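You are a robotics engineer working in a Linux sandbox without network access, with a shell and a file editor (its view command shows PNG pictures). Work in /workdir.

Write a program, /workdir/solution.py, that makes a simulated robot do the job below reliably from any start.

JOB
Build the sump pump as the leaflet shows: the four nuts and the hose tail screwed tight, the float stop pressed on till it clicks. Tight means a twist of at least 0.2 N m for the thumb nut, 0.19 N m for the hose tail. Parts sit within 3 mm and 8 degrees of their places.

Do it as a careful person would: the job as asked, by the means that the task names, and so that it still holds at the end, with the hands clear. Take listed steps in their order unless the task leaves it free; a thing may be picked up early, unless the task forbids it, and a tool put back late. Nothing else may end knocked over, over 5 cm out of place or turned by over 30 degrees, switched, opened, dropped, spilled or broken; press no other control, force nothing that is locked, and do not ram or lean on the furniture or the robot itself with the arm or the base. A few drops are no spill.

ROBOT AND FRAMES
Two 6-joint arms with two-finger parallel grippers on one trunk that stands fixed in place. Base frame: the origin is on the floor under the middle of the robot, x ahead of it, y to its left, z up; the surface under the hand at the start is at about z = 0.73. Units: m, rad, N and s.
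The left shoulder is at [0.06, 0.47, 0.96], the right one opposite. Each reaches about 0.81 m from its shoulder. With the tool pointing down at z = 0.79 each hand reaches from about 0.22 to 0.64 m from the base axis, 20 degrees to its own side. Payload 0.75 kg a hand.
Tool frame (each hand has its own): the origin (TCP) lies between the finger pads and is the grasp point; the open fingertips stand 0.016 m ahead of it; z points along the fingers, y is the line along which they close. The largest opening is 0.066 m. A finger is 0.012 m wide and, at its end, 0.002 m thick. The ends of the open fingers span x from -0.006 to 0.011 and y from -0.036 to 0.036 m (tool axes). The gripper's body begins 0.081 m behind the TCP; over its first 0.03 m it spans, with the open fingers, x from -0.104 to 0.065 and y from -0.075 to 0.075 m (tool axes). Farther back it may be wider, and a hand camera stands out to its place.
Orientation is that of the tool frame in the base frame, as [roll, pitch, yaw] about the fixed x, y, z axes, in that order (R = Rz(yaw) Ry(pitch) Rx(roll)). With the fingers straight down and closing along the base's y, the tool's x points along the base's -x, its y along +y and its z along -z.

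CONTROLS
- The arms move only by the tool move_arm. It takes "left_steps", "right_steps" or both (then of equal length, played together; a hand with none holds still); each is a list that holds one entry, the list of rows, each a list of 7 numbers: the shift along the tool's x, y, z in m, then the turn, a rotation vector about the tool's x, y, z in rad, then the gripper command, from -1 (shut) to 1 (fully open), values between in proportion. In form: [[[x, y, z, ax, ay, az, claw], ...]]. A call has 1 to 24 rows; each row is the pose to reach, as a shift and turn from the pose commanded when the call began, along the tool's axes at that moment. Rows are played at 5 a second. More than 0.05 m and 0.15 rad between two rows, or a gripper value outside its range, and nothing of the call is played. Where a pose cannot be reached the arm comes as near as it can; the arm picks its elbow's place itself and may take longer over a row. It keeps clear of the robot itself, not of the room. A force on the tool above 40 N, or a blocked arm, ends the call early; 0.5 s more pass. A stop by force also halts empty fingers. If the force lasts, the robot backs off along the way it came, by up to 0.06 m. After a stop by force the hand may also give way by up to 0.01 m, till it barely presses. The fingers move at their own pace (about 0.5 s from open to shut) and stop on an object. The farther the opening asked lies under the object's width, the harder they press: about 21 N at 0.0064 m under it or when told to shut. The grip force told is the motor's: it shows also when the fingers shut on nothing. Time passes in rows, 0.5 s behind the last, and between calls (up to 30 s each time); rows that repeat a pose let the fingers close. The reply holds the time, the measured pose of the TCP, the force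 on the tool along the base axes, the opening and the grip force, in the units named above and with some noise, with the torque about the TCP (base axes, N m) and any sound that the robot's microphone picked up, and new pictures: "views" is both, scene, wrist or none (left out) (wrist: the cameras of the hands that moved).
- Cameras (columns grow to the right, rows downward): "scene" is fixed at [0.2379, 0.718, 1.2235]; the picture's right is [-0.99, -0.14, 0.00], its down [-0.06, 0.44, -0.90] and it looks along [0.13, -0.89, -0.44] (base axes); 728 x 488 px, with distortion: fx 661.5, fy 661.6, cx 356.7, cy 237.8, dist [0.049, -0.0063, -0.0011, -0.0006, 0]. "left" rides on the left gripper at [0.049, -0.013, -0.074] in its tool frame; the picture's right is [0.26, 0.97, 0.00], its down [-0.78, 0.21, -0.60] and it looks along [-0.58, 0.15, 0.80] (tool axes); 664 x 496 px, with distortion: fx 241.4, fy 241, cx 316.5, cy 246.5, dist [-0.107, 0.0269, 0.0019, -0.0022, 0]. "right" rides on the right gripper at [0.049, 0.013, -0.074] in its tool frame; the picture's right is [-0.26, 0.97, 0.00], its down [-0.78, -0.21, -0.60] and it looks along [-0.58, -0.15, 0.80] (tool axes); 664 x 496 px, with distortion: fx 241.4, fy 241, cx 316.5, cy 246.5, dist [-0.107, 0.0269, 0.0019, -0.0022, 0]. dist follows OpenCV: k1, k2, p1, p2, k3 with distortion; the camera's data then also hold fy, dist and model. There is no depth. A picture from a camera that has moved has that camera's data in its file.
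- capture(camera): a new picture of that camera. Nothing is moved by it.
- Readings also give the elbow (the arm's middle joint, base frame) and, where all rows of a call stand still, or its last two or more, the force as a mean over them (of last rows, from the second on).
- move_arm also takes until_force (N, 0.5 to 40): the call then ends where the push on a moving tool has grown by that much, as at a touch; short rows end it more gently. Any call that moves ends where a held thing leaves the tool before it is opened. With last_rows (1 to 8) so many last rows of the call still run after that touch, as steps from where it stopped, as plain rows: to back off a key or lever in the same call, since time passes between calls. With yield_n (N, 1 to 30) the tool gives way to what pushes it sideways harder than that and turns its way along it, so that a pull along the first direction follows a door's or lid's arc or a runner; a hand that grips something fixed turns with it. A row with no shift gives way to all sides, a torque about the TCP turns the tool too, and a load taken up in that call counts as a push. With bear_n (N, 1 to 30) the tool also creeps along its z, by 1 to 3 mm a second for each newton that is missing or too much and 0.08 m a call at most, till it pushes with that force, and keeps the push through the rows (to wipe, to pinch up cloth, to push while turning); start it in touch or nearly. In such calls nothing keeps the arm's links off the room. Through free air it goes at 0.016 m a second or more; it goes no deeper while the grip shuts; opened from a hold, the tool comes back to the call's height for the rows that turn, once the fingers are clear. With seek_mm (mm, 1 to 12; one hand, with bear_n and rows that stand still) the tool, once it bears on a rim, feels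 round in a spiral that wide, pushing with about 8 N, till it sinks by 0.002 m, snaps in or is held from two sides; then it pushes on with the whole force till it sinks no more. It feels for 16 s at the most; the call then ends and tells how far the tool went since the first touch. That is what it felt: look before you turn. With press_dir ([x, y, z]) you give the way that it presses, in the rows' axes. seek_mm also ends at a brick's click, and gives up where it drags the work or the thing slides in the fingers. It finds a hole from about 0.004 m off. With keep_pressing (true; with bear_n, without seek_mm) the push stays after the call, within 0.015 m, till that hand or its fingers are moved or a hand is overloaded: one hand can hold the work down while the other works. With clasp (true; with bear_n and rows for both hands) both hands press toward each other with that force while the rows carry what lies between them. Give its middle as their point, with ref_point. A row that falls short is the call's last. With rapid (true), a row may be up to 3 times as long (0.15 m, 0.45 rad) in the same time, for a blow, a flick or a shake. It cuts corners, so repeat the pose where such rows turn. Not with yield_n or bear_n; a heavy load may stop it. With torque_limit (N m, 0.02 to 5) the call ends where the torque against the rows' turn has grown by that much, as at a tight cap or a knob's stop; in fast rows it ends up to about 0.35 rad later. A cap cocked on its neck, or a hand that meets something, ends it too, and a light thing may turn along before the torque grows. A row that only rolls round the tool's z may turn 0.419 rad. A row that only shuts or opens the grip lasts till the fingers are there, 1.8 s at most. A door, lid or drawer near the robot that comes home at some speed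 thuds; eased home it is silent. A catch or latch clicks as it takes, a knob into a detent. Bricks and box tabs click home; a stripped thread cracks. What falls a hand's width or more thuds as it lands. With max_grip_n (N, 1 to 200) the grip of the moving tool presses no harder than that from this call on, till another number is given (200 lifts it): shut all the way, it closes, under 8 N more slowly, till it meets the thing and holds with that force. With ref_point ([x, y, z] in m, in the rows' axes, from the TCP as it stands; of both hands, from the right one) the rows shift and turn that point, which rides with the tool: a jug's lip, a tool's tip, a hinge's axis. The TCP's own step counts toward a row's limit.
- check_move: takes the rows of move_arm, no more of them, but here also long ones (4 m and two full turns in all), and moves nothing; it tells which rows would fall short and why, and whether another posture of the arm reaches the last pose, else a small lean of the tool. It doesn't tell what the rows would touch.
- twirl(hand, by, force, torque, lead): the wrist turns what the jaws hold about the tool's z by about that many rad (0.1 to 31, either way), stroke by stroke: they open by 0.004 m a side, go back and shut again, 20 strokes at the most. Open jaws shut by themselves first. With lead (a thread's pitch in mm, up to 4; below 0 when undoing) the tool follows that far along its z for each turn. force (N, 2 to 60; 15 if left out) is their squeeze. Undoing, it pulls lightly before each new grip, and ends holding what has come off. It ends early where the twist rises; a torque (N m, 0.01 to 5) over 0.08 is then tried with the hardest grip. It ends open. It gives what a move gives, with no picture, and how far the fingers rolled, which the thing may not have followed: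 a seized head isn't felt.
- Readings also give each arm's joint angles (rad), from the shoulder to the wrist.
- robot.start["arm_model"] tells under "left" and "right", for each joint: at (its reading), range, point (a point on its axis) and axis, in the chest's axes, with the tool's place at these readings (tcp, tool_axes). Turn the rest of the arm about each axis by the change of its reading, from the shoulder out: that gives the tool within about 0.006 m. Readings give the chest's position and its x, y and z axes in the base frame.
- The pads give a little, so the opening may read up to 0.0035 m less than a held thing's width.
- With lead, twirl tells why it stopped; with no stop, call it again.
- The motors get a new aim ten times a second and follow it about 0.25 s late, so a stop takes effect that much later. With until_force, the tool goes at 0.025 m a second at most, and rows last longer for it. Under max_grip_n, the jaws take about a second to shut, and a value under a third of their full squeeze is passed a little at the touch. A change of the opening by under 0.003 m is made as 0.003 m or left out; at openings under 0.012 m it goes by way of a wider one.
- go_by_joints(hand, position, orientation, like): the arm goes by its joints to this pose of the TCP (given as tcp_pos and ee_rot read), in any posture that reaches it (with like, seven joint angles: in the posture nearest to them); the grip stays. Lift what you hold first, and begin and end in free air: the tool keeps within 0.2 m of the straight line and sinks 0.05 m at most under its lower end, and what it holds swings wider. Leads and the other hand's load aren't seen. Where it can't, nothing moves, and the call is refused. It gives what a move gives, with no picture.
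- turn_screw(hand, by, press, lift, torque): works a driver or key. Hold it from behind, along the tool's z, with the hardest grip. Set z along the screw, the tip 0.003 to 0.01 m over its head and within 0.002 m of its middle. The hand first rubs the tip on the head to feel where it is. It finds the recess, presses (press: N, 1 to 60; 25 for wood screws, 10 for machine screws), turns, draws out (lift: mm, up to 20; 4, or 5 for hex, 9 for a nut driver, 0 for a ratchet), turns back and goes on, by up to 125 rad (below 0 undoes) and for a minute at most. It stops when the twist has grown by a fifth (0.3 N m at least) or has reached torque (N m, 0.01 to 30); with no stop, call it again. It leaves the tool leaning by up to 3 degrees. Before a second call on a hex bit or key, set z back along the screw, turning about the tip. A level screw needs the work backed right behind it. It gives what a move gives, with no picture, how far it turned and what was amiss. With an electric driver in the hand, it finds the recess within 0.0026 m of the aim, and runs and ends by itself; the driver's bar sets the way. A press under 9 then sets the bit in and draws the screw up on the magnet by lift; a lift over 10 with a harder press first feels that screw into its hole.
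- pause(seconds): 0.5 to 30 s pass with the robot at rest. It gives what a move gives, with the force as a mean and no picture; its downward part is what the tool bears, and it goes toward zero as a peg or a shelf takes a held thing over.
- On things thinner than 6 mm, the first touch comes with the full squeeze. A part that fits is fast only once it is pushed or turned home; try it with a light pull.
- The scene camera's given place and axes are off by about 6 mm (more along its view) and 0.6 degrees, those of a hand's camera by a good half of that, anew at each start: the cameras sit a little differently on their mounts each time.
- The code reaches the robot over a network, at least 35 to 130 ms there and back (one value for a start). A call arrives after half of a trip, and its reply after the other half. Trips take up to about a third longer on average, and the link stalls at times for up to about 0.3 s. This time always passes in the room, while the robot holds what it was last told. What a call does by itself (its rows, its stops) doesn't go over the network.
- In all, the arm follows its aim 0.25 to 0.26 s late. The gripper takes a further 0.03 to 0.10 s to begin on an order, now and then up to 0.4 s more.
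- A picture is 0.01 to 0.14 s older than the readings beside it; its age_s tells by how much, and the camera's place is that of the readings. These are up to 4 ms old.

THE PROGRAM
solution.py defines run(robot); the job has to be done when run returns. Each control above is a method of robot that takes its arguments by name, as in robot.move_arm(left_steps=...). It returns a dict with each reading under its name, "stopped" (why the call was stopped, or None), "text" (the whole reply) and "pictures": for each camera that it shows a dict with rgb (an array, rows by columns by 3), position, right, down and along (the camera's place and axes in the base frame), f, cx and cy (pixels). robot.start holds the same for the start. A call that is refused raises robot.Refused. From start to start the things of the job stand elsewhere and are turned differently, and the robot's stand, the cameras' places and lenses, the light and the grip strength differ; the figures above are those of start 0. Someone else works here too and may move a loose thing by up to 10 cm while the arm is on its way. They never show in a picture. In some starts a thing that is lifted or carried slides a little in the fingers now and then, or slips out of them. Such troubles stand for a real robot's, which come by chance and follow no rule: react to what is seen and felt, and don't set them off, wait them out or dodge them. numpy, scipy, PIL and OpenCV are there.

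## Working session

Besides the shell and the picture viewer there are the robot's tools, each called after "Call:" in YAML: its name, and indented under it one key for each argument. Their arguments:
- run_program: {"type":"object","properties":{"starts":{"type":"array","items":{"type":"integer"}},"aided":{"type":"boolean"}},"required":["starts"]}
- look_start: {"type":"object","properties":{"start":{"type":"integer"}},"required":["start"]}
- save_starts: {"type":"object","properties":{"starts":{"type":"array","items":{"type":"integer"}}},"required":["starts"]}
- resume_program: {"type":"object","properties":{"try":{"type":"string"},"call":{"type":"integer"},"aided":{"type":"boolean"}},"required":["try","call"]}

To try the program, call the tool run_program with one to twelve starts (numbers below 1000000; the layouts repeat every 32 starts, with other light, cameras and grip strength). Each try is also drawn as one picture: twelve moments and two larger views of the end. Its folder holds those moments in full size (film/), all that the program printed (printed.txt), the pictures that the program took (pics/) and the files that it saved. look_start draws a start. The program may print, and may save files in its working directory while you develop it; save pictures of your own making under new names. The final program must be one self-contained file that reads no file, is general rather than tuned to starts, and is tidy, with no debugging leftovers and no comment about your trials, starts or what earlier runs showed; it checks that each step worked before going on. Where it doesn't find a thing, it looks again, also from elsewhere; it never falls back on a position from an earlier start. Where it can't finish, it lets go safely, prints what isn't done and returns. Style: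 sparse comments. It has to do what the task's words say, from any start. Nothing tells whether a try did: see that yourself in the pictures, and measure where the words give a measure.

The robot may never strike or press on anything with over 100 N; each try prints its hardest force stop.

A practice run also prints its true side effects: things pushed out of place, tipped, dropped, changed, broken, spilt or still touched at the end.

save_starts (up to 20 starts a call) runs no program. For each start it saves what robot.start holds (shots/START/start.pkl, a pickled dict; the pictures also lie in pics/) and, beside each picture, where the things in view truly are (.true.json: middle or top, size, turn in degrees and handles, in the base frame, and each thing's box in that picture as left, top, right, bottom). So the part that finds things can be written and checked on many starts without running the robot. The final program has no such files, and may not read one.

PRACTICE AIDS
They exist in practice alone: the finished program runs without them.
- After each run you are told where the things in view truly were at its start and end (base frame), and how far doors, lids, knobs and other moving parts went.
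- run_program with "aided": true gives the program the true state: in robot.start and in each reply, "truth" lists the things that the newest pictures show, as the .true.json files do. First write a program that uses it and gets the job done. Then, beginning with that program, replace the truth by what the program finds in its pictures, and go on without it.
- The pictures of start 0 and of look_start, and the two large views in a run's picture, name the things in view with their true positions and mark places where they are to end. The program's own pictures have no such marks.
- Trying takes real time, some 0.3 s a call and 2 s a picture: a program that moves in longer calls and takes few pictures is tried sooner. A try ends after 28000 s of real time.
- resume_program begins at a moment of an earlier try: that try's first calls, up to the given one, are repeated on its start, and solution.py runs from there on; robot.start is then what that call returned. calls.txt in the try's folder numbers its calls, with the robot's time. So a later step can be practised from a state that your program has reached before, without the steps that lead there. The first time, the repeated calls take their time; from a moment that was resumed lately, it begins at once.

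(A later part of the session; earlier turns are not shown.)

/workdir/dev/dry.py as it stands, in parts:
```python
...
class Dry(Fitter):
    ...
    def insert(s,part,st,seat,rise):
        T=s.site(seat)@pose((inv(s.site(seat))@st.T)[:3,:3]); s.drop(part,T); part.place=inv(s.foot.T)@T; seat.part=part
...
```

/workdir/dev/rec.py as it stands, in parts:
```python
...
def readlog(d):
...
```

```bash
cd /workdir; cat src/e_hand.py
```

```text
# ---------------------------------------------------------------- the hand

OPEN = 0.0661
TIP, EYE = np.array([2.7, 0, 16.2]) * MM, np.array([49, 0, -74]) * MM
PITCH = np.array([0, 1, 1, 0, 1, 0], bool)
STIFFNESS = np.array([260, 260, 180, 120, 120, 120])
# Cross-sections of a finger: z, x from, x to, y from, y to (mm, y counted from the pad).
FINGER = np.array([(16.2, -2.3, 7.7, 0, 1.8), (-25, -15.7, 16.4, 3.5, 18.5), (-38, -22, 19, 4.5, 23),
                   (-50, -28, 29, 5, 24), (-62, -29, 30, 6, 25), (-72, -22, 23, 7, 25)])


def finger_corners(section, width, side):
    z, x0, x1, y0, y1 = section
    return np.array([(x, side * (width / MM / 2 + y), z) for x, y in ((x0, y0), (x1, y0), (x1, y1), (x0, y1))]) * MM


def finger_edges(width):
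    shape = Shape()
    for side in (1, -1):
        tip, root = (finger_corners(s, width, side) / MM for s in FINGER[:2])
        shape.line(tip[0], tip[1], 4).line(tip[0], root[0]).line(tip[2], root[2])
    return shape


def finger_section(z):
    return [np.interp(-z, -FINGER[:, 0], v) for v in FINGER.T]


def finger_depth(view, tool, width):
    """For each pixel the depth at which it meets a finger, rather too near than too far."""
    depth, slices = np.full(view.free.shape, 9.0, np.float32), []
    levels = np.r_[np.linspace(16.2, -25, 10), -31, -38, -44, -50, -56, -62, -72]
    for side, pair in itertools.product((1, -1), zip(levels, levels[1:])):
        P = np.vstack([finger_corners(finger_section(z), width, side) for z in pair])
        P = P[:, None, None] + np.linspace(0, 1, 4)[:, None] * (P[None, :, None] - P[:, None, None])
        Q = apply(inv(view.T) @ tool, P.reshape(-1, 3))
        slices.append((Q[:, 2].min(), cv2.convexHull(np.round(np.clip(view.lens(Q), -2000, 2000)).astype(np.int32))))
    for near, hull in sorted(slices, key=lambda s: -s[0]):
        cv2.fillConvexPoly(depth, hull, near)
    depth[-45:] = 0
    return cv2.erode(depth, np.ones((5, 5), np.uint8)).astype(np.float16)


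@functools.cache
def hand_balls(millimetres):
    """Balls that cover the hand at an opening."""
    balls = []
    for z, side in itertools.product((16.2, 12, 8, 3, -2, -8, -15, -23, -31, -39, -48, -58, -70), (1, -1)):
        c = finger_corners(finger_section(z), millimetres * MM, side)
        for a, b in zip(c, np.roll(c, 1, 0)):
            n = int(norm(b - a) / (0.004 + (16 - z) * 8e-5)) + 1
            balls += [(*(a + (b - a) * k / n) / MM, 0) for k in range(n)]
    balls += [(x, y, -95, 15) for x in (-11, 11) for y in range(-64, 65, 16)]
    balls += [(0, 0, z, 33) for z in range(-115, -230, -20)]
    balls += [(x, y, -84, 14) for x in (32, 52) for y in (-13, 13)]
    balls += [(x, y, z, 18) for x, z in ((-50, -122), (-72, -118), (-92, -104), (-95, -125)) for y in (-14, 14)]
    return np.array(balls) * MM


def ahead(P):
    """Which points, given in the tool's frame, the hand's camera has in view in front of the fingers."""
    x, y, z = np.moveaxis(P - EYE, -1, 0)
    return (x > -0.48 * z) & (x < 0.15 * z) & (abs(y) < 1.1 * z)


def upward(T):
    return T[:3, 2] if T[2, 2] > 0.9 else Z


class Arm:
    """One arm. Poses are true poses: joint offsets and the camera's mount are corrected, friction is led."""

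    def __init__(self, robot, name):
        self.robot, self.name = robot, name
        start, side = robot.start, 1 if name == 'left' else -1
        self.shoulder = np.array(start['chest position']) + (0.06, 0.47 * side, 0)
        self.signs = np.array([-side, 1, 1, -side, 1, -side])
        self.offsets = np.zeros(6)
        # Where each joint rests beside its command after a move backward and after a move forward.
        self.lag = np.array([[6, 33, 17, 3, 3, 6], [-6, 8, 1, -3, -1, -6]]) * 1e-3
        self.way = np.ones(6, int)
        self.opening, self.load, self.heard, self.wood = OPEN, None, '', None
        self.read(start)
        self.command, self.synced = self.T, False
        self.mount = self.named_mount = inv(self.T) @ View(start['pictures'][name]).T
        self.fingers = 0.7

    @property
    def q(self):
        return self.reading + self.offsets

    @property
    def T(self):
        return links(self.shoulder, self.q)[0]

    def read(self, reply):
        q = np.array(reply[self.name + '_joint angles'])[[0, 1, 3, 4, 5, 6]] * self.signs
        T = links(self.shoulder, q)[0]
        R = Rotation.from_euler('xyz', reply[self.name + '_ee_rot']).as_matrix()
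        weight = np.array([6.0] * 3 + [1.2] * 3)
        J = jacobian(self.shoulder, q, T[:3, 3]) * weight[:, None]
        error = np.r_[reply[self.name + '_tcp_pos'] - T[:3, 3], rotvec(R @ T[:3, :3].T)] * weight
        self.reading = self.aim = q + np.linalg.solve(J.T @ J + np.eye(6), J.T @ error)
        self.width, self.moment = reply[self.name + '_grip_width'], np.array(reply[self.name + '_moment'])
        self.heard += str(reply.get('heard', ''))
        self.reply = reply  #D

    def sync(self):
        """Make the commanded pose known by naming it outright."""
        T = links(self.shoulder, np.clip(self.reading - self.lag.mean(0), LOW, HIGH - 0.01))[0]
        self.read(self.robot.go_by_joints(hand=self.name, position=T[:3, 3].tolist(),
                                          orientation=Rotation.from_matrix(T[:3, :3]).as_euler('xyz').tolist()))
        self.command, self.synced = T, True

    def send(self, poses, openings, **options):
        rows = [[*gap(self.command, T).tolist(), float(2 * w / OPEN - 1)] for T, w in zip(poses, openings)]
        reply = self.robot.move_arm(**{self.name + '_steps': [rows]}, **options)
        self.read(reply)
        self.command, self.opening = poses[-1], openings[-1]
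        note(self, reply)  #D
        if reply['stopped'] or 'out of reach' in reply['text']:
            self.command, self.synced = links(self.shoulder, self.reading)[0], False
            raise Trouble(f"the {self.name} arm: {reply['stopped'] or 'out of reach'}")

    def drive(self, orders, openings, **options):
        """Command these joint angles one after the other, in rows that are short enough."""
        poses, widths = [self.command], []
        for order, width in zip(orders, np.broadcast_to(openings, len(orders))):
            order[1:3] = min(order[1], HIGH[1] - 0.003), max(order[2], CRANK + 0.15)
            last, x = poses[-1], gap(poses[-1], links(self.shoulder, order)[0])
            n = int(max(norm(x[:3]) / 0.048, norm(x[3:]) / 0.145) / (3 if options.get('rapid') else 1)) + 1
            poses += [last @ step(x * k / n) for k in range(1, n + 1)]
            widths += [min(width, OPEN)] * n
        for k in range(0, len(widths), 24):
            self.send(poses[k + 1:k + 25], widths[k:k + 24], **options)

    def play(self, path, opening=None, touching=False):
        """Move through joint angles. In free air the friction is learnt anew."""
        if np.isnan(path[-1]).any():
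            raise Trouble(f'the {self.name} arm cannot reach a pose')
        aim, orders, moving = self.aim, [], np.zeros(6, bool)
        for q in (q - self.offsets for q in path if not np.isnan(q).any()):
            far = abs(q - aim) > 0.0012
            self.way, aim, moving = np.where(far, q > aim, self.way), np.where(far, q, aim), moving | far
            orders.append(q - np.where(moving | touching & PITCH, self.lag[self.way, range(6)], self.lag.mean(0)))
        self.drive(orders, self.opening if opening is None else opening)
        if touching:
            self.aim = np.where(moving | PITCH, aim, self.aim)
        elif self.synced:
            error = np.clip(self.reading - q, -0.02, 0.02) * moving
            self.lag[self.way, range(6)] += 0.35 * error
            self.lag[1 - self.way, range(6)] += 0.15 * error

    def roll(self, q, rolls, openings):
        """Roll the wrist briskly about joint angles q; while the fingers are open the other joints return to q."""
        far = abs(q - self.q) > 0.002
        self.way = np.where(far, q > self.q, self.way)
        lags = [np.where(far & (width > 0), self.lag[self.way, range(6)], self.lag.mean(0)) for width in openings]
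        self.drive(q - self.offsets - lags + np.outer(rolls, np.eye(6)[5]), openings, rapid=True)

    def clasp(self, opening, **options):
        """Move only the fingers."""
        aim = self.aim
        self.send([self.command] * 2, [min(opening, OPEN)] * 2, **options)
        self.aim = aim

    def line(self, T, pace):
        start = self.T
        x = gap(start, T)
        n = int(max(norm(x[:3]) / pace, norm(x[3:]) / (4 * pace))) + 1
        return solve(self.shoulder, np.array([start @ step(x * k / n) for k in range(1, n + 1)]))

    def go(self, T, pace=0.02, **options):
        self.play(self.line(T, pace), **options)

    def rise(self, height, pace=0.007):
        """Go straight up, as far as the arm reaches; False if the hand is held back."""
        start, path = self.T, self.line(lifted(self.T, height), pace)
        kept = np.cumprod(path[:, 2] > CRANK + 0.16) > 0
        if kept.any():
            self.play(path[kept])
        return (self.T - start)[2, 3] > 0.5 * height * kept.mean() - 0.005

    def height(self, goal):
        """How far the load is above a pose."""
        return (self.T @ self.load.held - goal)[:3, 3] @ upward(goal)

    def over(self, goal, height):
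        """The tool's pose that holds the load so far above a pose."""
        return shift(upward(goal) * height) @ goal @ inv(self.load.held)

    def pressing(self, T, force):
        """The joint angles that make the soft joints press straight down at a pose."""
        q = solve(self.shoulder, T)
        return q - force * jacobian(self.shoulder, q, T[:3, 3])[2] / STIFFNESS

    def settle(self, T, point=TIP, within=0.0005, tries=3, pace=0.006):
        """Go to a pose and correct until a point of the hand is there; False if the hand is held up above it."""
        lag = self.lag.copy()
        for k in range(tries + 3):
            self.go(T, pace)
            error = apply(self.T, point) - apply(T, point)
            if k and error[2] > max(0.005, 0.85 * above):
                self.lag = lag
                return False
            if norm(error * (1, 1, 0.4)) < (within if k < tries - 1 else max(2 * within, 0.0015)):
                break
            above = error[2]
        return True

    def balls(self):
        """Balls that cover the hand and what it holds."""
        if self.load:
            return np.vstack([hand_balls(int(self.width / MM)), skin_balls(self.load.kind.shape, self.load.held)])
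        return hand_balls(round(self.opening / MM))

    def route(self, goal, things, margin=0.015):
        """A way for the joints that keeps the hand off the things, over higher and higher detours."""
        balls, ends = self.balls(), (self.q, goal)

        def room(q):
            return clearance(moved(links(self.shoulder, q)[0], balls), things, margin)

        def raised(q, height):
            T = lifted(links(self.shoulder, q)[0], height)
            inward = unit((self.shoulder - T[:3, 3]) * (1, 1, 0))
            for back in np.arange(0, 0.2, 0.005):
                if strain(self.shoulder, shift(inward * back) @ T) < np.inf:
                    return solve(self.shoulder, shift(inward * back) @ T)
            return q

        spots = [(links(self.shoulder, q)[0][:3, 3], room(q) - 0.003) for q in ends]
        top = max(p[2] for p, _ in spots)
        best = (-np.inf, None)
        for height in (None, 0, 0.02, 0.05, 0.08, 0.12, 0.17):
            stops = [] if height is None else [raised(q, top + height - p[2]) for q, (p, _) in zip(ends, spots)]
            stops, path = [ends[0], *stops, ends[1]], []
            for a, b in zip(stops, stops[1:]):
                x = gap(links(self.shoulder, a)[0], links(self.shoulder, b)[0])
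                n = int(max(norm(x[:3]) / 0.012, abs(b - a).max() / 0.06)) + 1
                path += [a + (b - a) * k / n for k in range(1, n + 1)]
            worst = 0
            for q in path:
                p = links(self.shoulder, q)[0][:3, 3]
                need = min(margin, *(gap0 + 0.15 * norm(p - p0) for p0, gap0 in spots))
                worst = min(worst, room(q) - need)
                if worst < best[0]:
                    break
            best = max(best, (worst, path), key=lambda b: b[0])
            if worst == 0:
                break
        if best[0] < -0.01:
            raise Trouble(f'the {self.name} arm finds no free way')
        return best[1]

    def travel(self, T, things, opening=None):
        goal = solve(self.shoulder, T)
        if np.isnan(goal).any():
            raise Trouble(f'the {self.name} arm cannot reach a pose')
        if not self.synced:
            self.sync()
        self.opening = max(self.opening, opening or 0)
        path = self.route(goal, things)
        n = len(path)
        self.play([path[k] for k in range(n) if k < 1 or k >= n - 2 or (n - k) % 2 == 0] + path[-1:], opening)

    def viewpoint(self, point, things, distance, along=-Z, spins=range(0, 360, 20)):
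        """The handiest tool pose that shows a point above the fingers from about this direction, or None."""
        ray = self.mount[:3, :3] @ unit([0, -0.5, 1])
        out = unit((point - self.shoulder) * (1, 1, 0))
        q0, options = self.q, []
        for lean, spin in itertools.product((0, 0.15, 0.3, 0.5, 0.75, 1.1), spins):
            v = unit(along + lean * out)
            R = rot(v * spin * DEG) @ rot(swing(-Z, v)) @ rot(Z * heading(out)) @ DOWN @ rot(swing(ray, Z))
            T = pose(R, point - v * distance - R @ self.mount[:3, 3])
            if strain(self.shoulder, T) < np.inf:
                q = solve(self.shoulder, T)
                options.append((5 * lean + 0.3 * abs(q - q0).max() + 0.3 * abs(q[3]), T))
        for _, T in sorted(options, key=lambda o: o[0]):
            if clearance(moved(T, self.balls()), things) > 0.015:
                return T

    def picture(self):
        view = View(self.robot.capture(camera=self.name)['pictures'][self.name], self.T @ self.mount)
        view.arm, view.reading, view.width = self, self.reading, self.width
        view.free = finger_depth(view, self.T, self.width)
        return view

    def find_fingers(self, view):
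        """Correct the camera's mount by where the fingertips show, if they show better than before."""
        bare = view.bare()
        bare.T = self.named_mount
        shape, sigma = finger_edges(view.width), [0.005] * 3 + [0.004] * 3
        best = max((fit([bare], shape, shift(d), sigma, (8, 5, 3, 2, 1, 1), np.eye(4))
                    for d in itertools.product((-0.005, 0, 0.005), repeat=3)), key=lambda f: f.score)
        log('fingers', self.name, best.score, best.T[:3, 3] / MM)  #D
        if best.score > self.fingers:
            self.mount, self.fingers = inv(best.T) @ self.named_mount, best.score
```

```bash
cd /workdir; cat src/f_parts.py
```

```text
# ---------------------------------------------------------------- the pump's parts

TABLE, BOARD, PLATE = 0.730, 0.742, 0.754
BOARD_HALF = np.array([0.16, 0.4])
STUDS = [(47, 47), (-47, 47), (-47, -47), (47, -47)]
ROD, OUTLET = (-98, 0), (88, 0)
TILTS = (0, 5, -5, 12, -12, 24, -24, 36, -36, 48, -48, 60, -60, 75, -75, 90, -90, 110, -110, 135, -135)


def foot_shape():
    s = Shape().block((-5, 0), (120, 68), -12, -2.1).block((-5, 0), (114, 62), -12, 0)
    s.frame((-5, 0), (119.85, 67.85), -2.15, 0.6)
    s.frame((0, -56), (30.2, 6.1), 0.1).frame((90, -34), (18.1, 6.1), 0.1)
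    s.tube(24.6, 0, 17.2, 4.4).ring(24.6, 17.2).ring(4.4, 17.2)
    for at in STUDS:
        s.drum(7.8, 0, 17.2, at=at).drum(2.7, 17.2, 59.5, at=at, ends=(0, 0)).ring(2, 60.7, at)
    s.drum(9, 0, 7, at=ROD).drum(4, 7, 82, at=ROD, ends=(0, 0.5)).drum(2.8, 82, 92, at=ROD, ends=(0, 1))
    return s


def add_lugs(s, radius, height, bore, half, rib):
    for at in STUDS:
        yaw = heading(at)
        R = rot(Z * yaw)
        s.drum(radius, 0, height, bore, at, ends=(0.4, 1)).block((R @ (46, 0, 0))[:2], (14, half), 0, rib, yaw)
        for y, (z, w) in itertools.product((half, -half), ((0.5, 0.4), (rib, 1))):
            s.line(R @ (37, y, z), R @ (57, y, z), w)
    return s


def casing_shape():
    s = Shape().tube(36, 0, 23.6, 30).tube(36, 0, 19.1, 24.8).tube(36, 0, 3, 14.8).wall(36, 0, 23.6).ring(36, 1, w=0.4)
    s.ring(36, 23.6).ring(29.9, 23.6).ring(24.8, 19.1).ring(14.8, 3).ring(29.9, 19.1, w=0.4).ring(24.8, 3, w=0.4)
    s.tube(18, 0, 33, 10.3, OUTLET).wall(18, 0, 33, OUTLET).drum(15.8, 33, 43.7, 10.3, OUTLET, ends=(0, 1))
    s.block((53, 0), (19, 11.8), 0, 15.3)
    for y, z in itertools.product((11.8, -11.8), (1, 15.3)):
        s.line((36, y, z), (72, y, z), 0.5)
    return add_lugs(s, 8.9, 23.9, 3.4, 4, 20.9)


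def motor_shape():
    s = Shape().drum(35.8, 0, 6, ends=(0.4, 0.7)).drum(28.9, 6, 62, ends=(1, 0)).drum(28.9, 62, 73.6, ends=(1, 0.7))
    return add_lugs(s.tube(25, 0, 77.9).ring(25, 77.9, w=0.7).ring(9, 78), 10.8, 5.8, 3.5, 8.2, 5.8)


def grip(width, z, at=(0, 0), azimuth=0, cost=0.0):
    """Where the fingertips take a part: they close along its y, turned by the azimuth (mm, degrees)."""
    return pose(rot(Z * azimuth * DEG), np.array([*at, z]) * MM), width * MM, cost


class Kind:
    """A sort of part. Its origin is the middle of its underside; a round one may be turned about its z at will."""

    def __init__(self, name, paint, shape, grips, round=True, number=1, rack=None, two_way=False):
        self.name, self.paint, self.shape, self.round, self.number = name, paint, shape, round, number
        low, high = shape.bounds()
        self.height, self.radius = high[2], abs(np.r_[low[:2], high[:2]]).max()
        shape.middle, shape.paint = Z * self.height / 2, paint
        self.lying = max(np.arange(90, 115) * DEG, key=lambda a: ((shape.skin() - shape.middle) @ rot(Y * a)[2]).min())
        self.grips, self.rack, self.two_way = grips, rack, two_way
        self.racked = rack and Group([(shape, np.eye(4)), (rack[1], np.eye(4))])

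    def shown(self, held):
        """The share of its edges that the hand's camera sees in front of the fingers; 0 if it is too near."""
        eye = apply(inv(held), EYE)
        P, _, weight, _ = self.shape.outline(eye, 0.006)
        seen = ahead(apply(held, P)) & ~self.shape.hides(eye, P)
        return weight @ seen / weight.sum() * (self.shape.distance(eye[None])[0] > 0.035)

    def grasps(self):
        """Poses of the tool on the part, each with the width between the fingers and a cost."""
        grasps = []
        for (G, width, cost), tilt in itertools.product(self.grips, TILTS if self.round else TILTS[:11]):
            deeper = np.interp(abs(tilt), (48, 75), (0, 0.003))
            tool = G @ pose(rot(Y * tilt * DEG) @ DOWN) @ shift(Z * deeper - TIP)
            shown = 1 if self.round else self.shown(inv(tool))
            balls = moved(tool, hand_balls(round(width / MM) + 2))
            if shown > 0.15 and clearance(balls, [(self.shape, np.eye(4))]) > 0:
                grasps.append((tool, width, cost + abs(tilt) / 40 + 2 * max(0, 1 - shown / 0.3)))
        return grasps


class Part:
    """held: its pose in a hand; place: its pose on the foot, once fitted; unsure: it has to be looked at again."""

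    def __init__(self, kind, T):
        self.kind, self.T, self.shape = kind, T, kind.shape
        self.arm = self.held = self.taken = self.place = None
        self.unsure = self.lost = False
        self.score = self.width = self.relays = 0
        self.sightings, self.goal = [], None

    @property
    def body(self):
        return self.kind.shape, self.T

    @property
    def middle(self):
        return apply(self.T, self.kind.shape.middle)

    def near(self, T):
        x = gap(T, self.T)
        return norm(x[:3]) < 0.006 and angle(T[:3, 2], self.T[:3, 2]) < 0.15 and (self.kind.round or abs(x[5]) < 0.1)


FOOT = Kind('pump foot', GREY, foot_shape(), [grip(52.6, 7, azimuth=a) for a in range(0, 360, 30)], round=False)
SHAFT = Kind('ceramic shaft', GREY | WOOD | GLARE, Shape().drum(4, 0, 74, ends=(0.5, 0.5)), [grip(8, 52)], two_way=True,
             rack=(0.0002, Shape().drum(10.7, 0, 11.3, ends=(0.5, 0.5))))
SCREEN = Kind('inlet screen', GREY, Shape().drum(28.9, 0, 17, 27.1, ends=(0.5, 1)), [grip(57.8, 7)], two_way=True)
BUSH = Kind('thrust bush', YELLOW | GLARE, Shape().drum(8.22, 0, 9, 5.3, ends=(0.5, 1)), [grip(16.8, 3.5)],
            two_way=True)
CASING = Kind('pump casing', BLUE, casing_shape(),
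              [grip(8, 10, np.multiply(at, 0.7), heading(at) / DEG) for at in STUDS]
              + [grip(11.2, 11, at, a + flip, 0.2) for at, a in (((0, 30.4), 0), ((0, -30.4), 0), ((-30.4, 0), 90))
                 for flip in (0, 180)]
              + [grip(17.8, 13, at, heading(at) / DEG + a, 0.2) for at in STUDS for a in (0, 25, -25, 50, -50)]
              + [grip(36, 22, OUTLET, a, 0.4) for a in (0, 30, -30, 60, -60)], round=False)
IMPELLER = Kind('impeller', GREY, Shape().tube(21.9, 0, 9).ring(21.9, 1.5).drum(12.4, 14.4, 42.3, ends=(1, 0.7))
                .tube(11.15, 0, 44, 4.2).ring(11.15, 44, w=0.7).ring(4.2, 44),
                [grip(24.8, 28), grip(24.8, 35, cost=0.3)])
SEAL = Kind('casing seal', RED, Shape().tube(29.3, 1.6, 3.4, 24.5).tube(27.8, 0, 5, 26)
            .ring(26.9, 2.5, cord=2.65).ring(26.9, 2.5, cord=-2.65), [grip(5, 1, (0, 27)), grip(5, 1, (0, -27))],
            two_way=True, rack=(0.010, Shape().block((0, 17), (28, 5), -10, 0).block((0, -17), (28, 5), -10, 0)))
MOTOR = Kind('pump motor', DARK, motor_shape(), [grip(57.8, 48, azimuth=a) for a in range(0, 360, 15)], round=False)
WASHER = Kind('stud washer', GREY, Shape().tube(8.8, 0, 2, 3.45).ring(8.8, 2).ring(3.5, 2, w=0.7).ring(8.8, 0, w=0.3),
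              [grip(17.8, -4.6), grip(17.8, 0.3, cost=1.5)], number=4, two_way=True,
              rack=(0.008, Shape().tube(5.5, -8, 0).tube(2.7, 0, 4)))
NUT = Kind('thumb nut', YELLOW | GLARE, Shape().drum(12.65, 4, 14, 3.2, ends=(0.7, 1)).drum(7, 0, 4, 3.2, ends=(1, 0)),
           [grip(25.5, 7)], number=4)
VALVE = Kind('check valve', RED, Shape().tube(9.7, 0, 3).ring(10, 1.1).drum(4.85, 3, 33.9, ends=(0, 0.7)),
             [grip(9.6, 26)])
TAIL = Kind('hose tail', GREY, Shape().drum(20.6, 0, 16.6, ends=(0.7, 1)).tube(10.5, 16.6, 22)
            .tube(11.25, 22, 48, 7.8).wall(12.1, 22, 44, w=0.6).ring(11.25, 48).ring(7.8, 48),
            [grip(41, 7), grip(22.6, 30, cost=0.5)])
FLOAT = Kind('switch float', YELLOW, Shape().drum(21, 4.5, 31, ends=(0.7, 0.7)).tube(16, 0, 36.2, 4.6)
             .ring(16, 36.2).ring(6.35, 36.2).ring(16, 0).ring(6.35, 0),
             [grip(42, 17), grip(42, 26, cost=0.3)])
STOP = Kind('float stop', GREEN, Shape().drum(8.9, 0, 13.6, ends=(0.7, 0.5)).tube(7, 0, 15.8)
            .ring(7, 15.8, w=0.7).ring(3.3, 0), [grip(17.8, 6)])
```

```bash
cd /workdir; export OMP_NUM_THREADS=1 OPENBLAS_NUM_THREADS=1; cat dev/lg.py | head -40; cat dev/full.py; cat dev/xarm.py; ls runs/047_start184 | head -30; sed -n 420,432p runs/047_start184/calls.txt | cut -c1-600
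```

```text
import sys,re,glob
run=glob.glob(f'/workdir/runs/{sys.argv[1]}')[0]; a,b=int(sys.argv[2]),int(sys.argv[3]); pat=sys.argv[4] if len(sys.argv)>4 else ''
for l in open(run+'/log.txt'):
    m=re.match(r'\[(\d+)\]\s+(.*)',l)
    if m and a<=int(m[1])<=b and 'checkpoint trouble' not in l and re.search(pat,m[2]):
        t=re.sub(r'\b(pump|thrust|ceramic|inlet|stud|thumb|check|hose|switch|the|casing(?= seal)) ','',m[2]); t=re.sub(r'(?<![\d.])0\.(\d)',r'.\1',t).replace('-0.,','0,').replace('-0.]','0]').replace('0.,','0,').replace(', ',',').replace('| err','e')
        t=re.sub(r' yaw \S+','',t) if 'foot' in t else t
        print(m[1],t[:170])
exec(open('/workdir/dev/xarm.py').read())
import traceback
class Abort(BaseException): pass
LIMIT=dict(troubles=6,real=4200,until=None)
_ck=checkpoint; _N=[0]
def checkpoint(b,tag):
    _ck(b,tag)
    _N[0]+=tag.startswith('trouble')
    if _N[0]>=LIMIT['troubles'] or _time.time()-_T0>LIMIT['real'] or (LIMIT['until'] and tag.startswith(LIMIT['until'])): raise Abort(tag)
_run=run
def guarded(f):
    try: f()
    except Abort as e: log('ABORT',e); print('abort',e)
    except Exception: log(traceback.format_exc()); print(traceback.format_exc()[-300:])
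def run(robot): guarded(lambda:_run(devrobot(robot)))
def resumed(path,prep=None):
    def run(robot):
        def f():
            b=restore(robot,glob.glob('/workdir/runs/'+path)[0])
            if prep: prep(b)
            global Fitter; F=Fitter; Fitter=lambda r:b
            try: _run(_ROBOT[0])
            finally: Fitter=F
        guarded(f)
    return run
START=int(os.getcwd().split('start')[-1]) if 'start' in os.getcwd() else -1
def only(pred):
    m=Fitter.mount
    Fitter.mount=lambda s,seat: m(s,seat) if pred(s,seat) else None
def farnut(b,seat):
    d=lambda s:min(norm((b.site(s)[:3,3]-a.shoulder)[:2]) for a in b.arms)
    return seat.kind is NUT and d(seat)==max(d(s) for s in b.seats if s.kind is NUT)
exec(open('/workdir/dev/lib.py').read())
from rec import *
SH={'left':np.array([.06,.47,.96]),'right':np.array([.06,-.47,.96])}
def readT(r,n): return pose(Rotation.from_euler('xyz',r[n+'_ee_rot']).as_matrix(),r[n+'_tcp_pos'])
def readq(r,n):
    q=np.array(r[n+'_joint angles'])[[0,1,3,4,5,6]]
    return q*([-1,1,1,-1,1,-1] if n=='left' else 1)
exec(open('/workdir/dev/hooks.py').read())
class FakeRobot:
    def __init__(s,start): s.start=start
def startviews(s):
    d=pickle.load(open(f'/workdir/shots/{s}/start.pkl','rb')); out=[]
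    for n in SH:
        R=FakeRobot(d); R.capture=lambda camera:d; a=Arm(R,n); v=a.picture(); a.find_fingers(v); out.append(a.picture())
    return out
def packview(v):
    return dict(n=v.arm.name,number=v.number,T=v.T,reading=v.reading,width=v.width,mount=v.arm.mount,offsets=v.arm.offsets.copy())
def unpack(run,p):
    files=sorted(glob.glob(run+f"/pics/*_{p['n']}.png"),key=lambda a:int(a.split('/')[-1].split('_')[0]))
    path=files[p['number']]; v=View(loadpic(path),p['T']); v.path=path; v.width=p['width']; v.tool=p['T']@inv(p['mount'])
    v.free=finger_depth(v,v.tool,v.width); return v
def mosaic(views,z=.745,pitch=.001):
    xs=np.arange(.75,.18,-pitch); ys=np.arange(.48,-.72,-pitch); P=np.stack([*np.meshgrid(xs,ys,indexing='ij'),np.full((len(xs),len(ys)),z)],-1)
    out=np.zeros(P.shape[:2]+(3,),np.uint8); best=np.full(P.shape[:2],9.); cnt=np.zeros(P.shape[:2])
    for v in views:
        uv=v.project(P).astype(np.float32); d=np.linalg.norm(P-v.T[:3,3],axis=-1); ok=v.shows(uv,10)&(apply(inv(v.T),P)[...,2]>0.03); c=d*d/(v.T[2,3]-z); m=ok&(c<best); best[m]=c[m]; out[m]=cv2.remap(v.rgb,uv,None,1)[m]; cnt+=ok&(c<.45)
    return out,best,cnt
calls.txt
ck_00shaft.pkl
ck_01screen.pkl
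ck_02bush.pkl
ck_03casing.pkl
ck_04impeller.pkl
ck_05seal.pkl
ck_06motor.pkl
ck_near.pkl
ck_survey.pkl
ck_trouble429.pkl
ck_trouble490.pkl
ck_trouble527.pkl
ck_trouble544.pkl
ck_trouble563.pkl
ck_trouble649.pkl
ck_trouble661.pkl
ck_trouble732.pkl
film
film.png
fits
fits.pkl
log.pkl
log.txt
pics
printed.txt
solution.py
truth.pkl
420 663.9 s move_arm
421 664.7 s move_arm
422 665.5 s move_arm
423 666.3 s move_arm
424 667.5 s move_arm
425 669.1 s move_arm
426 670.1 s move_arm
427 670.9 s move_arm
428 672.0 s move_arm
429 673.8 s move_arm
430 684.1 s move_arm
431 685.5 s move_arm
432 689.7 s move_arm
```

```bash
cd /workdir; export OMP_NUM_THREADS=1 OPENBLAS_NUM_THREADS=1; python3 dev/lg.py 047_start164 400 470 | cut -c1-220 | head -70; cat dev/crop.py
```

```text
400 start [-.4,1.,13.9] [.3,.1,.2]
401 lower 10.89 [-.5,.4,11.9] [-.1,-.2,2.6]
402 lower 7.89 [-.5,0,8.7] [1.0,-.3,2.6]
403 lower 4.89 [.1,.4,4.7] [-2.8,3.5,.3]
404 lower 2.00 [-.4,.3,3.5] [-1.5,2.2,5.8]
405 lower .00 [-.3,.3,3.2] [-2.8,2.6,6.8]
406 wiggle 1.40 [.1,0,3.7] [1.1,-.1,6.0]
407 lower 2.00 [.2,0,3.8] [-1.6,1.4,-.8]
408 lower .00 [.4,.2,3.] [-2.5,.9,8.0]
409 see washer .55 50 col .74 [.3,0,-.2] [-.3,2.2,.1] e -5.2,-3.2,2.2 tilt 1.3/1
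409 left -1.68 [.7,.1,2.8] [-.1,1.9,-.1]
414 see foot .65 459 col .83 [.3,.4,-.3] [0,0,0.] e -4.3,-4.0,.3 tilt .7/0
414 see washer .72 47 col .91 [.4,.3,2.4] [.8,-1.2,0] e -4.9,-3.0,1.5 tilt 2.2/4
414 CHECK washer True [.4,.3,2.4] [.8,-1.2,0]
414 PLAN washer 2.5 direct take right .2 at [436.7,117.,836.1] grasp 48 lean 49 w 18 put right 1.1 at [486.8,-25.9,809.7] grasp 48 lean 47 w 18
418 see washer .69 41 col .90 [2.6,-.7,1.5] [1.3,.1,0.] e -2.8,-2.2,.6 tilt .9/4
422 see washer .71 43 col .94 [-.2,.4,0] [.9,.2,0.] e -3.2,-2.0,.6 tilt 1.7/4
425 at [-.4,-.2,.2]
426 grip 16.60 17.80 33.00
430 !! right heard: thud
431 TROUBLE washer does not come free
437 inspect washer .39
441 inspect washer .71
441 found washer .71 [513.3,180.6,744.5] 2.52 False e -2.7,-4.4,1.5 tilt 2.5/0
441 PLAN washer 7.8 relay take left .9 at [513.3,180.6,743.5] grasp 0 lean 3 w 18 put left .1 at [436.7,117.,836.1] grasp 0 lean 1 w 18
443 see washer .76 38 col .98 [.3,.8,-.9] [.1,.1,0.] e -3.4,-3.9,.6 tilt 2.5/0
446 see washer .74 49 col .91 [-.3,.1,.5] [.1,-.1,0.] e -3.5,-4.1,1.1 tilt 2.6/0
450 at [-.2,-1.1,.3]
451 grip 16.60 17.80 32.80
453 see washer .56 51 col .77 [.2,0,-.4] [0,-.7,0.] e -3.9,-3.3,.2 tilt 3.5/1
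453 see washer .63 35 col .67 [2.1,.3,-3.8] [-.2,-9.5,0.] e -3.8,-1.4,-3.2 tilt 12.3/1
453 PLAN washer 5.7 relay take - put left .1 at [436.7,117.,836.1] grasp 10 lean 9 w 17
455 see washer .50 52 col .96 [-.1,.4,.3] [-.1,.2,0.] e -2.4,-4.7,-3.0 tilt .4/11
455 see washer .58 36 col .97 [-.9,-.1,2.9] [-.2,10.2,-.2] e -3.2,-4.7,-.3 tilt 9.6/11
455 see foot .66 369 col .88 [1.,-2.6,.1] [.3,.1,1.6] e -3.7,-4.2,.1 tilt .3/0
455 TROUBLE washer has to be aimed anew
455 PLAN washer 5.5 relay take - put left .1 at [432.,115.6,836.2] grasp 1 lean 0 w 17
457 see washer .69 51 col .96 [-.2,0,.1] [.1,-2.,0.] e -4.9,-4.1,-.6 tilt 1.8/2
457 see foot .63 437 col .82 [-.9,-1.4,0.] [.2,.1,-.2] e -5.0,-3.5,.0 tilt .3/0
459 see washer .74 52 col .98 [-.1,-.1,.1] [0,-1.3,0.] e -5.2,-4.8,-.4 tilt 1.1/4
459 see foot .60 431 col .81 [.4,-.2,0] [0,0,.1] e -5.2,-3.9,-.0 tilt .3/0
463 start [-1.2,-.7,13.] [0,.3,0]
464 lower 10.04 [-.1,1.8,11.4] [-1.7,2.3,-.5]
465 lower 7.04 [-.1,2.,9.8] [.0,-.5,5.9]
466 lower 4.04 [0,1.8,9.5] [-1.3,.5,11.5]
467 wiggle 1.40 [.2,.2,8.5] [3.3,-4.3,3.3]
468 lower 5.45 [-.2,.2,6.9] [.1,.1,1.0]
469 lower 2.45 [.3,.5,2.8] [1.2,-.4,.8]
470 lower 2.00 [.3,.4,2.4] [-.2,-.1,1.9]
# crop.py RUN_startS x y z a b : crops round a true point in the pictures of calls a..b
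import sys,json,numpy as np; sys.path.insert(0,'/workdir/dev')
from rec import *
from PIL import Image,ImageDraw
def crops(run,p,a,b,half=0.035,n=6):
    L=readlog('/workdir/runs/'+run); out=[]
    for c in range(a,min(b,len(L))):
        for cam,f in L[c][2]['files'].items():
            if cam=='scene' or L[c][0]!='capture': continue
            j=json.load(open(f[:-3]+'json')); d=np.array(p)-j['position']; q=np.array([d@j['right'],d@j['down'],d@j['along']])
            if q[2]<.03: continue
            x=q[:2]/q[2]; r2=x@x
            if r2>1.2: continue
            u=x*(1-.107*r2+.0269*r2*r2)*j['f']+[j['cx'],j['cy']]; h=half/q[2]*j['f']
            if not(20<u[0]<640 and 20<u[1]<470): continue
            i=Image.open(f).crop((int(u[0]-h),int(u[1]-h),int(u[0]+h),int(u[1]+h))).resize((220,220),Image.BICUBIC); ImageDraw.Draw(i).text((2,2),f'{run[-3:]} c{c}',fill=(0,255,255)); out.append((np.linalg.norm(d),c,i))
    return [o[2] for o in sorted(sorted(out,key=lambda o:o[0])[:n],key=lambda o:o[1])]
def sheet(rows):
    m=Image.new('RGB',(220*max(map(len,rows)),220*len(rows)))
    for y,r in enumerate(rows):
        for x,i in enumerate(r): m.paste(i,(220*x,220*y))
    m.save('/tmp/m.png')
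if __name__=='__main__':
    A=sys.argv[1:]; sheet([crops(A[k],[float(v) for v in A[k+1:k+4]],int(A[k+4]),int(A[k+5])) for k in range(0,len(A),6)])
```

```bash
cd /workdir; export OMP_NUM_THREADS=1 OPENBLAS_NUM_THREADS=1; cat dev/rec.py; cat > /tmp/a.py <<'E'
import sys; sys.path.insert(0,'/workdir/dev')
from rec import *
import numpy as np
np.set_printoptions(precision=1,suppress=True,linewidth=200)
for run,a,b,n in (('047_start184',422,430,'right'),('047_start184',484,491,'right'),('047_start164',424,432,'right')):
    L=readlog('/workdir/runs/'+run)
    print(run)
    for c in range(a,b):
        name,args,r=L[c][:3]
        if name!='move_arm': print(c,name); continue
        rows=np.array(args[n+'_steps'][0])
        print(c,len(rows),'last',rows[-1,:3]*1000,'tcp',np.array(r[n+'_tcp_pos'])*1000,'F',r[n+'_wrist_force'],'w',r[n+'_grip_width'],r.get('heard'),np.round(r[n+'_joint angles'],3).tolist())
E
python3 /tmp/a.py
```

```text
import pickle
class Rec:
    """logs all calls; pictures are referenced by their number per camera"""
    def __init__(s,robot):
        s.robot=robot; s.Refused=robot.Refused; s.start=robot.start; s.n={}; s.f=open('log.pkl','wb'); s.calls=0; s.tag=None; s.truth=None; s.known={}; s.put('start',{},robot.start)
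    def put(s,name,kw,r):
        d={k:v for k,v in r.items() if k!='pictures'}; d['pics']={}
        for c,p in (r.get('pictures') or {}).items():
            d['pics'][c]=s.n.get(c,0); p['number']=s.n.get(c,0); s.truth=r.get('truth'); s.n[c]=s.n.get(c,0)+1
        for t in r.get('truth') or []: s.known[t['name'],tuple(t['centre'])]=t
        pickle.dump((name,kw,d,s.tag),s.f); s.f.flush()
    def __getattr__(s,name):
        def f(**kw):
            r=getattr(s.robot,name)(**kw); s.calls+=1; s.put(name,kw,r); return r
        return f
def readlog(d):
    import glob
    L=[]; f=open(d+'/log.pkl','rb'); files={c:sorted(glob.glob(d+f'/pics/*_{c}.png'),key=lambda a:int(a.split('/')[-1].split('_')[0])) for c in('left','right','scene')}
    while True:
        try: L.append(pickle.load(f))
        except EOFError: break
        L[-1][2]['files']={c:files[c][k] for c,k in L[-1][2]['pics'].items() if k<len(files[c])}
    return L
047_start184
422 1 last [-1.1  0.2  0.6] tcp [465.7 108.2 845. ] F [0.4, 0.6, 0.7] w 0.0315 None [1.068, 1.023, 0.0, 0.845, -0.709, 0.63, -2.115]
423 1 last [ 7.7 -0.7 -6.7] tcp [464.8 106.4 841.4] F [1.6, 3.1, -0.7] w 0.0315 None [1.068, 1.023, 0.0, 0.853, -0.709, 0.63, -2.115]
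424 2 last [0. 0. 0.] tcp [463.8 106.9 841.2] F [2.0, 1.9, 0.0] w 0.0165 None [1.07, 1.023, 0.0, 0.855, -0.709, 0.63, -2.115]
425 5 last [ 36.5  -6.2 -31.5] tcp [459.  105.7 844.2] F [7.8, 12.2, -10.2] w 0.0165 None [1.072, 1.014, 0.0, 0.843, -0.644, 0.667, -2.194]
426 2 last [-44.   10.7  36.9] tcp [464.9 109.2 851. ] F [-1.1, -1.1, 4.3] w 0.0165 None [1.07, 1.011, 0.0, 0.853, -0.719, 0.625, -2.108]
427 1 last [ 35.9  -8.5 -23.8] tcp [465.4 111.3 858.7] F [1.2, 1.0, -1.5] w 0.0165 None [1.07, 1.002, 0.0, 0.85, -0.719, 0.621, -2.11]
428 2 last [0. 0. 0.] tcp [466.5 111.9 862.3] F [1.9, 1.6, -1.4] w 0.0315 thud [1.07, 1.0, 0.0, 0.848, -0.726, 0.621, -2.107]
429 6 last [ 23.9  -1.7 -18.2] tcp [466.7 111.9 888.8] F [-0.1, 0.1, -1.7] w 0.0315 None [1.07, 0.962, 0.0, 0.831, -0.684, 0.66, -2.157]
047_start184
484 1 last [-11.7   0.7  -7.3] tcp [464.  107.  845.7] F [0.5, 0.3, -1.4] w 0.0315 None [1.056, 0.993, 0.0, 0.897, -0.668, 0.572, 1.011]
485 2 last [0. 0. 0.] tcp [463.8 107.7 846.2] F [0.3, -0.1, -0.3] w 0.0165 None [1.056, 0.993, 0.0, 0.897, -0.667, 0.571, 1.012]
486 5 last [-34.6   5.4 -29.3] tcp [458.6 106.2 849. ] F [6.0, 11.0, -10.2] w 0.0165 None [1.061, 0.986, 0.0, 0.883, -0.614, 0.618, 0.949]
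487 2 last [44.7 -9.5 34.9] tcp [460.7 108.1 852.7] F [-9.5, -10.7, 7.2] w 0.0165 None [1.061, 0.981, 0.0, 0.895, -0.656, 0.592, 1.004]
488 1 last [-26.6  12.4 -24.5] tcp [460.6 107.7 857.9] F [0.0, 0.7, -1.4] w 0.0165 None [1.063, 0.974, 0.0, 0.894, -0.651, 0.602, 1.0]
489 2 last [0. 0. 0.] tcp [460.7 108.9 861.1] F [1.4, 2.3, -1.6] w 0.0315 None [1.063, 0.97, 0.0, 0.894, -0.653, 0.599, 1.0]
490 6 last [-22.4   0.1 -17.9] tcp [461.3 108.6 886.8] F [0.0, 0.7, -1.4] w 0.0315 None [1.063, 0.935, 0.0, 0.873, -0.611, 0.642, 0.949]
047_start164
424 1 last [-3.8  1.2 -1. ] tcp [419.  127.1 847.3] F [-2.0, -4.7, 0.4] w 0.032 None [1.136, 0.955, 0.0, 0.99, -0.806, 0.536, 1.127]
425 1 last [-12.5   2.   -6.8] tcp [420.4 128.  849.6] F [1.0, 1.7, -1.2] w 0.032 None [1.136, 0.955, 0.0, 0.988, -0.831, 0.532, 1.15]
426 2 last [0. 0. 0.] tcp [420.2 128.3 849.7] F [1.0, 1.0, 0.5] w 0.0166 None [1.134, 0.953, 0.0, 0.988, -0.822, 0.529, 1.141]
427 5 last [-34.2   2.7 -26.8] tcp [415.5 126.6 855.4] F [5.6, 11.9, -9.0] w 0.0166 None [1.136, 0.937, 0.0, 0.981, -0.733, 0.564, 1.054]
428 2 last [47.5 -9.4 33.7] tcp [420.1 130.  859.4] F [-0.8, -0.5, 3.8] w 0.0166 None [1.136, 0.939, 0.0, 0.99, -0.824, 0.531, 1.143]
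429 1 last [-29.7  10.2 -22.4] tcp [419.5 129.6 867.6] F [1.1, 3.2, -1.0] w 0.0166 None [1.138, 0.923, 0.0, 0.993, -0.822, 0.539, 1.143]
430 2 last [0. 0. 0.] tcp [419.7 129.9 869.4] F [0.4, 2.5, -1.6] w 0.0315 thud [1.138, 0.922, 0.0, 0.993, -0.827, 0.538, 1.147]
431 6 last [-28.4   2.8 -20.4] tcp [418.9 129.7 896. ] F [0.3, -0.3, -1.9] w 0.0315 None [1.14, 0.88, 0.0, 0.986, -0.777, 0.571, 1.096]
```

```bash
cd /workdir; export OMP_NUM_THREADS=1 OPENBLAS_NUM_THREADS=1; python3 dev/lg.py 047_start187 30 175 | cut -c1-200 | head -130
```

```text
54 found casing .75 [497.5,388.6,765.6] .69 False e -.5,-6.4,1.3 tilt .7/0 yaw -92/-92.0
54 label [4.4,-46.,-69.1,-5.1]
54 found motor .61 [489.,-431.4,782.] 8.91 True e -6.0,.6,2.0 tilt 8.9/9 yaw 41/41.0
54 found float .69 [515.8,-178.5,760.5] .22 False e -5.2,-1.5,.5 tilt .2/0
54 found seal .80 [586.4,-173.1,757.4] .31 False e -5.6,.9,3.4 tilt .3/0
54 found valve .72 [346.9,154.9,759.3] .40 False e -2.1,-3.1,.3 tilt .4/0
54 found nut .71 [356.8,-366.4,749.5] .21 False e 49.8,-162.4,6.5 tilt .2/90
54 found nut .65 [645.9,-319.9,740.1] 32.02 True e -5.1,.1,1.1 tilt 32.0/34
54 found nut .65 [301.2,-205.8,742.9] 88.52 True e -5.8,-1.8,-.1 tilt 88.5/90
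54 found nut .61 [308.3,-350.4,742.6] 56.15 True e 1.3,-146.4,-.4 tilt 56.2/90
54 found impeller .76 [425.8,-88.8,765.9] .37 False e -5.2,-1.8,1.9 tilt .4/0
54 found screen .68 [594.4,100,752.1] .32 False e -2.6,-6.0,2.1 tilt .3/0
54 found washer .70 [450.1,195.8,751.7] .03 False e -1.9,-5.2,.7 tilt .0/0
54 found washer .70 [395.3,198.1,751.6] .07 False e -1.7,-2.9,.6 tilt .1/0
54 found washer .70 [449.9,143.4,751.5] .06 False e -2.1,-5.6,.5 tilt .1/0
54 found washer .68 [395.1,145.8,751.2] .05 False e -1.9,-3.2,.2 tilt .0/0
54 found bush .65 [501.9,-125.5,746.9] .08 False e -5.1,-1.5,.9 tilt .1/0
54 found shaft .65 [593.3,35.8,780.1] .20 False e -3.7,-.2,1.1 tilt .2/0
54 found float stop .49 [603.7,-287.2,750.1] .02 True 
54 found tail .52 [661.4,251.5,760.] 20.60 True 
54 checkpoint survey call 54 t 108.50 real 260 cpu 60
54 checkpoint near call 54 t 108.50 real 260 cpu 60
54 PLAN shaft 1.1 direct take left .0 at [593.2,35.9,743.1] grasp 36 lean 36 w 8 put left .2 at [377.,33.5,757.2] grasp 36 lean 35 w 8
57 see shaft .74 72 col .99 [3.9,-5.3,1.3] [-.1,-.8,0] e -5.0,-6.4,2.4 tilt .6/0
61 see shaft .69 104 col .96 [-.2,-.1,.1] [-.1,-.6,0.] e -5.4,-6.0,2.5 tilt 1.2/0
62 at [.5,.1,-.1]
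63 grip 6.20 8.00 32.70
65 see shaft .51 52 col .98 [-.4,-1.2,-.9] [-.9,.4,0] e -7.1,-5.9,1.7 tilt 1.2/5
65 see shaft .64 49 col .98 [4.,-.6,3.9] [-.8,-2.,.6] e -4.7,-7.5,6.5 tilt 2.0/5
65 PLAN shaft .2 direct take - put left .2 at [377.,33.5,757.2] grasp 34 lean 35 w 6
67 see shaft .75 50 col .99 [0,.3,-.1] [.3,-.1,0] e -3.1,-2.4,5.3 tilt .5/3
67 see foot .79 565 col .98 [-2.4,.4,.8] [.1,1.7,-.1] e -2.7,-2.3,2.0 tilt 1.7/1
72 see shaft .76 48 col .99 [.1,0,-.2] [0,-.1,0.] e -3.3,-2.4,5.4 tilt 1.5/4
72 see foot .78 724 col .99 [.5,.2,-.1] [0,0,-.1] e -3.2,-2.5,1.8 tilt 1.7/1
76 start [.2,-1.1,17.4] [-.2,.1,0]
77 lower 14.44 [-.5,-.3,15.8] [-.1,-.2,2.6]
78 lower 11.44 [-1.4,.2,11.] [-3.0,3.5,.3]
79 lower 8.44 [-1.6,.5,8.7] [-.1,1.0,.9]
80 lower 5.70 [-1.4,-.3,7.2] [-1.0,2.3,.3]
81 lower 2.16 [-1.6,-.8,3.6] [-3.4,4.0,4.0]
82 lower -2.84 [-1.1,-1.4,3.4] [-3.0,1.5,8.2]
83 wiggle 1.40 [-1.7,-.1,3.3] [-.4,-.1,1.1]
84 lower -1.68 [-1.4,-1.2,3.2] [-2.3,1.2,7.2]
85 see shaft .63 35 col .99 [-.1,1.,0.] [1.,.2,0.] e -3.2,-2.5,5.4 tilt 1.5/4
85 see shaft .75 31 col .99 [9.8,2.2,-13.4] [2.7,-14.4,-2.1] e -2.3,-1.9,-9.3 tilt 16.2/4
85 left -14.65 [8.5,1.,-10.2] [2.6,-14.7,-2.]
85 TROUBLE shaft does not go in
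86 PLAN shaft .2 direct take - put left .2 at [378.9,33.,758.2] grasp 20 lean 20 w 6
88 see shaft .68 47 col .99 [2.6,-.9,.1] [-.4,-2.2,.1] e -5.6,-1.3,-9.5 tilt 3.1/11
88 see foot .77 527 col .97 [1.7,.1,-.2] [0,1.1,.2] e -4.5,-2.9,.9 tilt 1.1/1
91 see shaft .71 46 col .99 [.1,0,.1] [0,-.2,0] e -5.7,-1.3,-9.9 tilt 1.2/13
91 see foot .79 497 col .97 [-.3,-.1,0.] [0,.1,0] e -4.3,-2.8,.9 tilt 1.2/1
94 start [1.,.9,18.6] [0,-.1,.1]
95 lower 15.57 [.6,.3,16.4] [.7,.3,.6]
96 lower 12.57 [.4,-1.6,12.7] [-.8,.8,.6]
97 lower 9.57 [.6,-1.2,10.] [.2,.5,.6]
98 lower 6.57 [-.7,-.4,5.6] [.3,.5,.9]
99 lower 5.70 [0,-.1,5.5] [.7,.2,.9]
100 lower .51 [1.1,-.4,2.3] [.6,-.3,3.2]
101 lower -4.49 [4.4,-.5,1.7] [-2.3,1.7,4.7]
102 see shaft .66 44 col .99 [-3.6,.5,.1] [.4,2.8,-.1] e -5.2,-1.0,-10.0 tilt 1.8/17
102 left -2.79 [.9,.1,1.7] [.3,1.8,-.3]
107 see foot .78 539 col .97 [.2,.2,0.] [0,0,0.] e -4.4,-3.0,.9 tilt 1.2/1
107 see shaft .26 34 col .99 [-.1,.1,-.5] [1.2,-.3,0.] e 22.9,43.3,37.8 tilt 2.4/90
107 CHECK shaft False [-.1,.1,-.5] [1.2,-.3,0.]
109 see foot .73 587 col .99 [-1.3,.7,.2] [-.2,1.3,-.1] e -3.1,-3.8,1.3 tilt 1.3/1
109 see shaft .30 5 col .99 [0,.1,-.5] [-.4,.2,0] e 25.3,42.8,38.2 tilt .9/90
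109 CHECK shaft False [0,.1,-.5] [-.4,.2,0]
113 inspect shaft .31
119 inspect shaft .43
123 inspect shaft .40
138 inspect shaft .70
138 found shaft .70 [325.8,284.5,733.9] 89.86 True e -27.2,295.5,-22.1 tilt 89.9/90
138 TROUBLE shaft fell off
138 PLAN shaft None
138 RAKE -5.38 left [0,0,-1.] [-26.,0,0.]
140 see shaft .79 58 col .92 [-5.,5.6,3.1] [-.2,0,0.] e -32.2,298.6,-27.8 tilt 90.1/90
148 !! left stopped in row 5 (left hand): force on tool passed its limit at 48 N (readings are from after stop); commanded pose is now measured one
148 TROUBLE left arm: stopped in row 5 (left hand): force on tool passed its limit at 48 N (readings are from after stop); commanded pose is now measured one
154 inspect shaft .44
160 inspect shaft .31
164 inspect shaft .39
```

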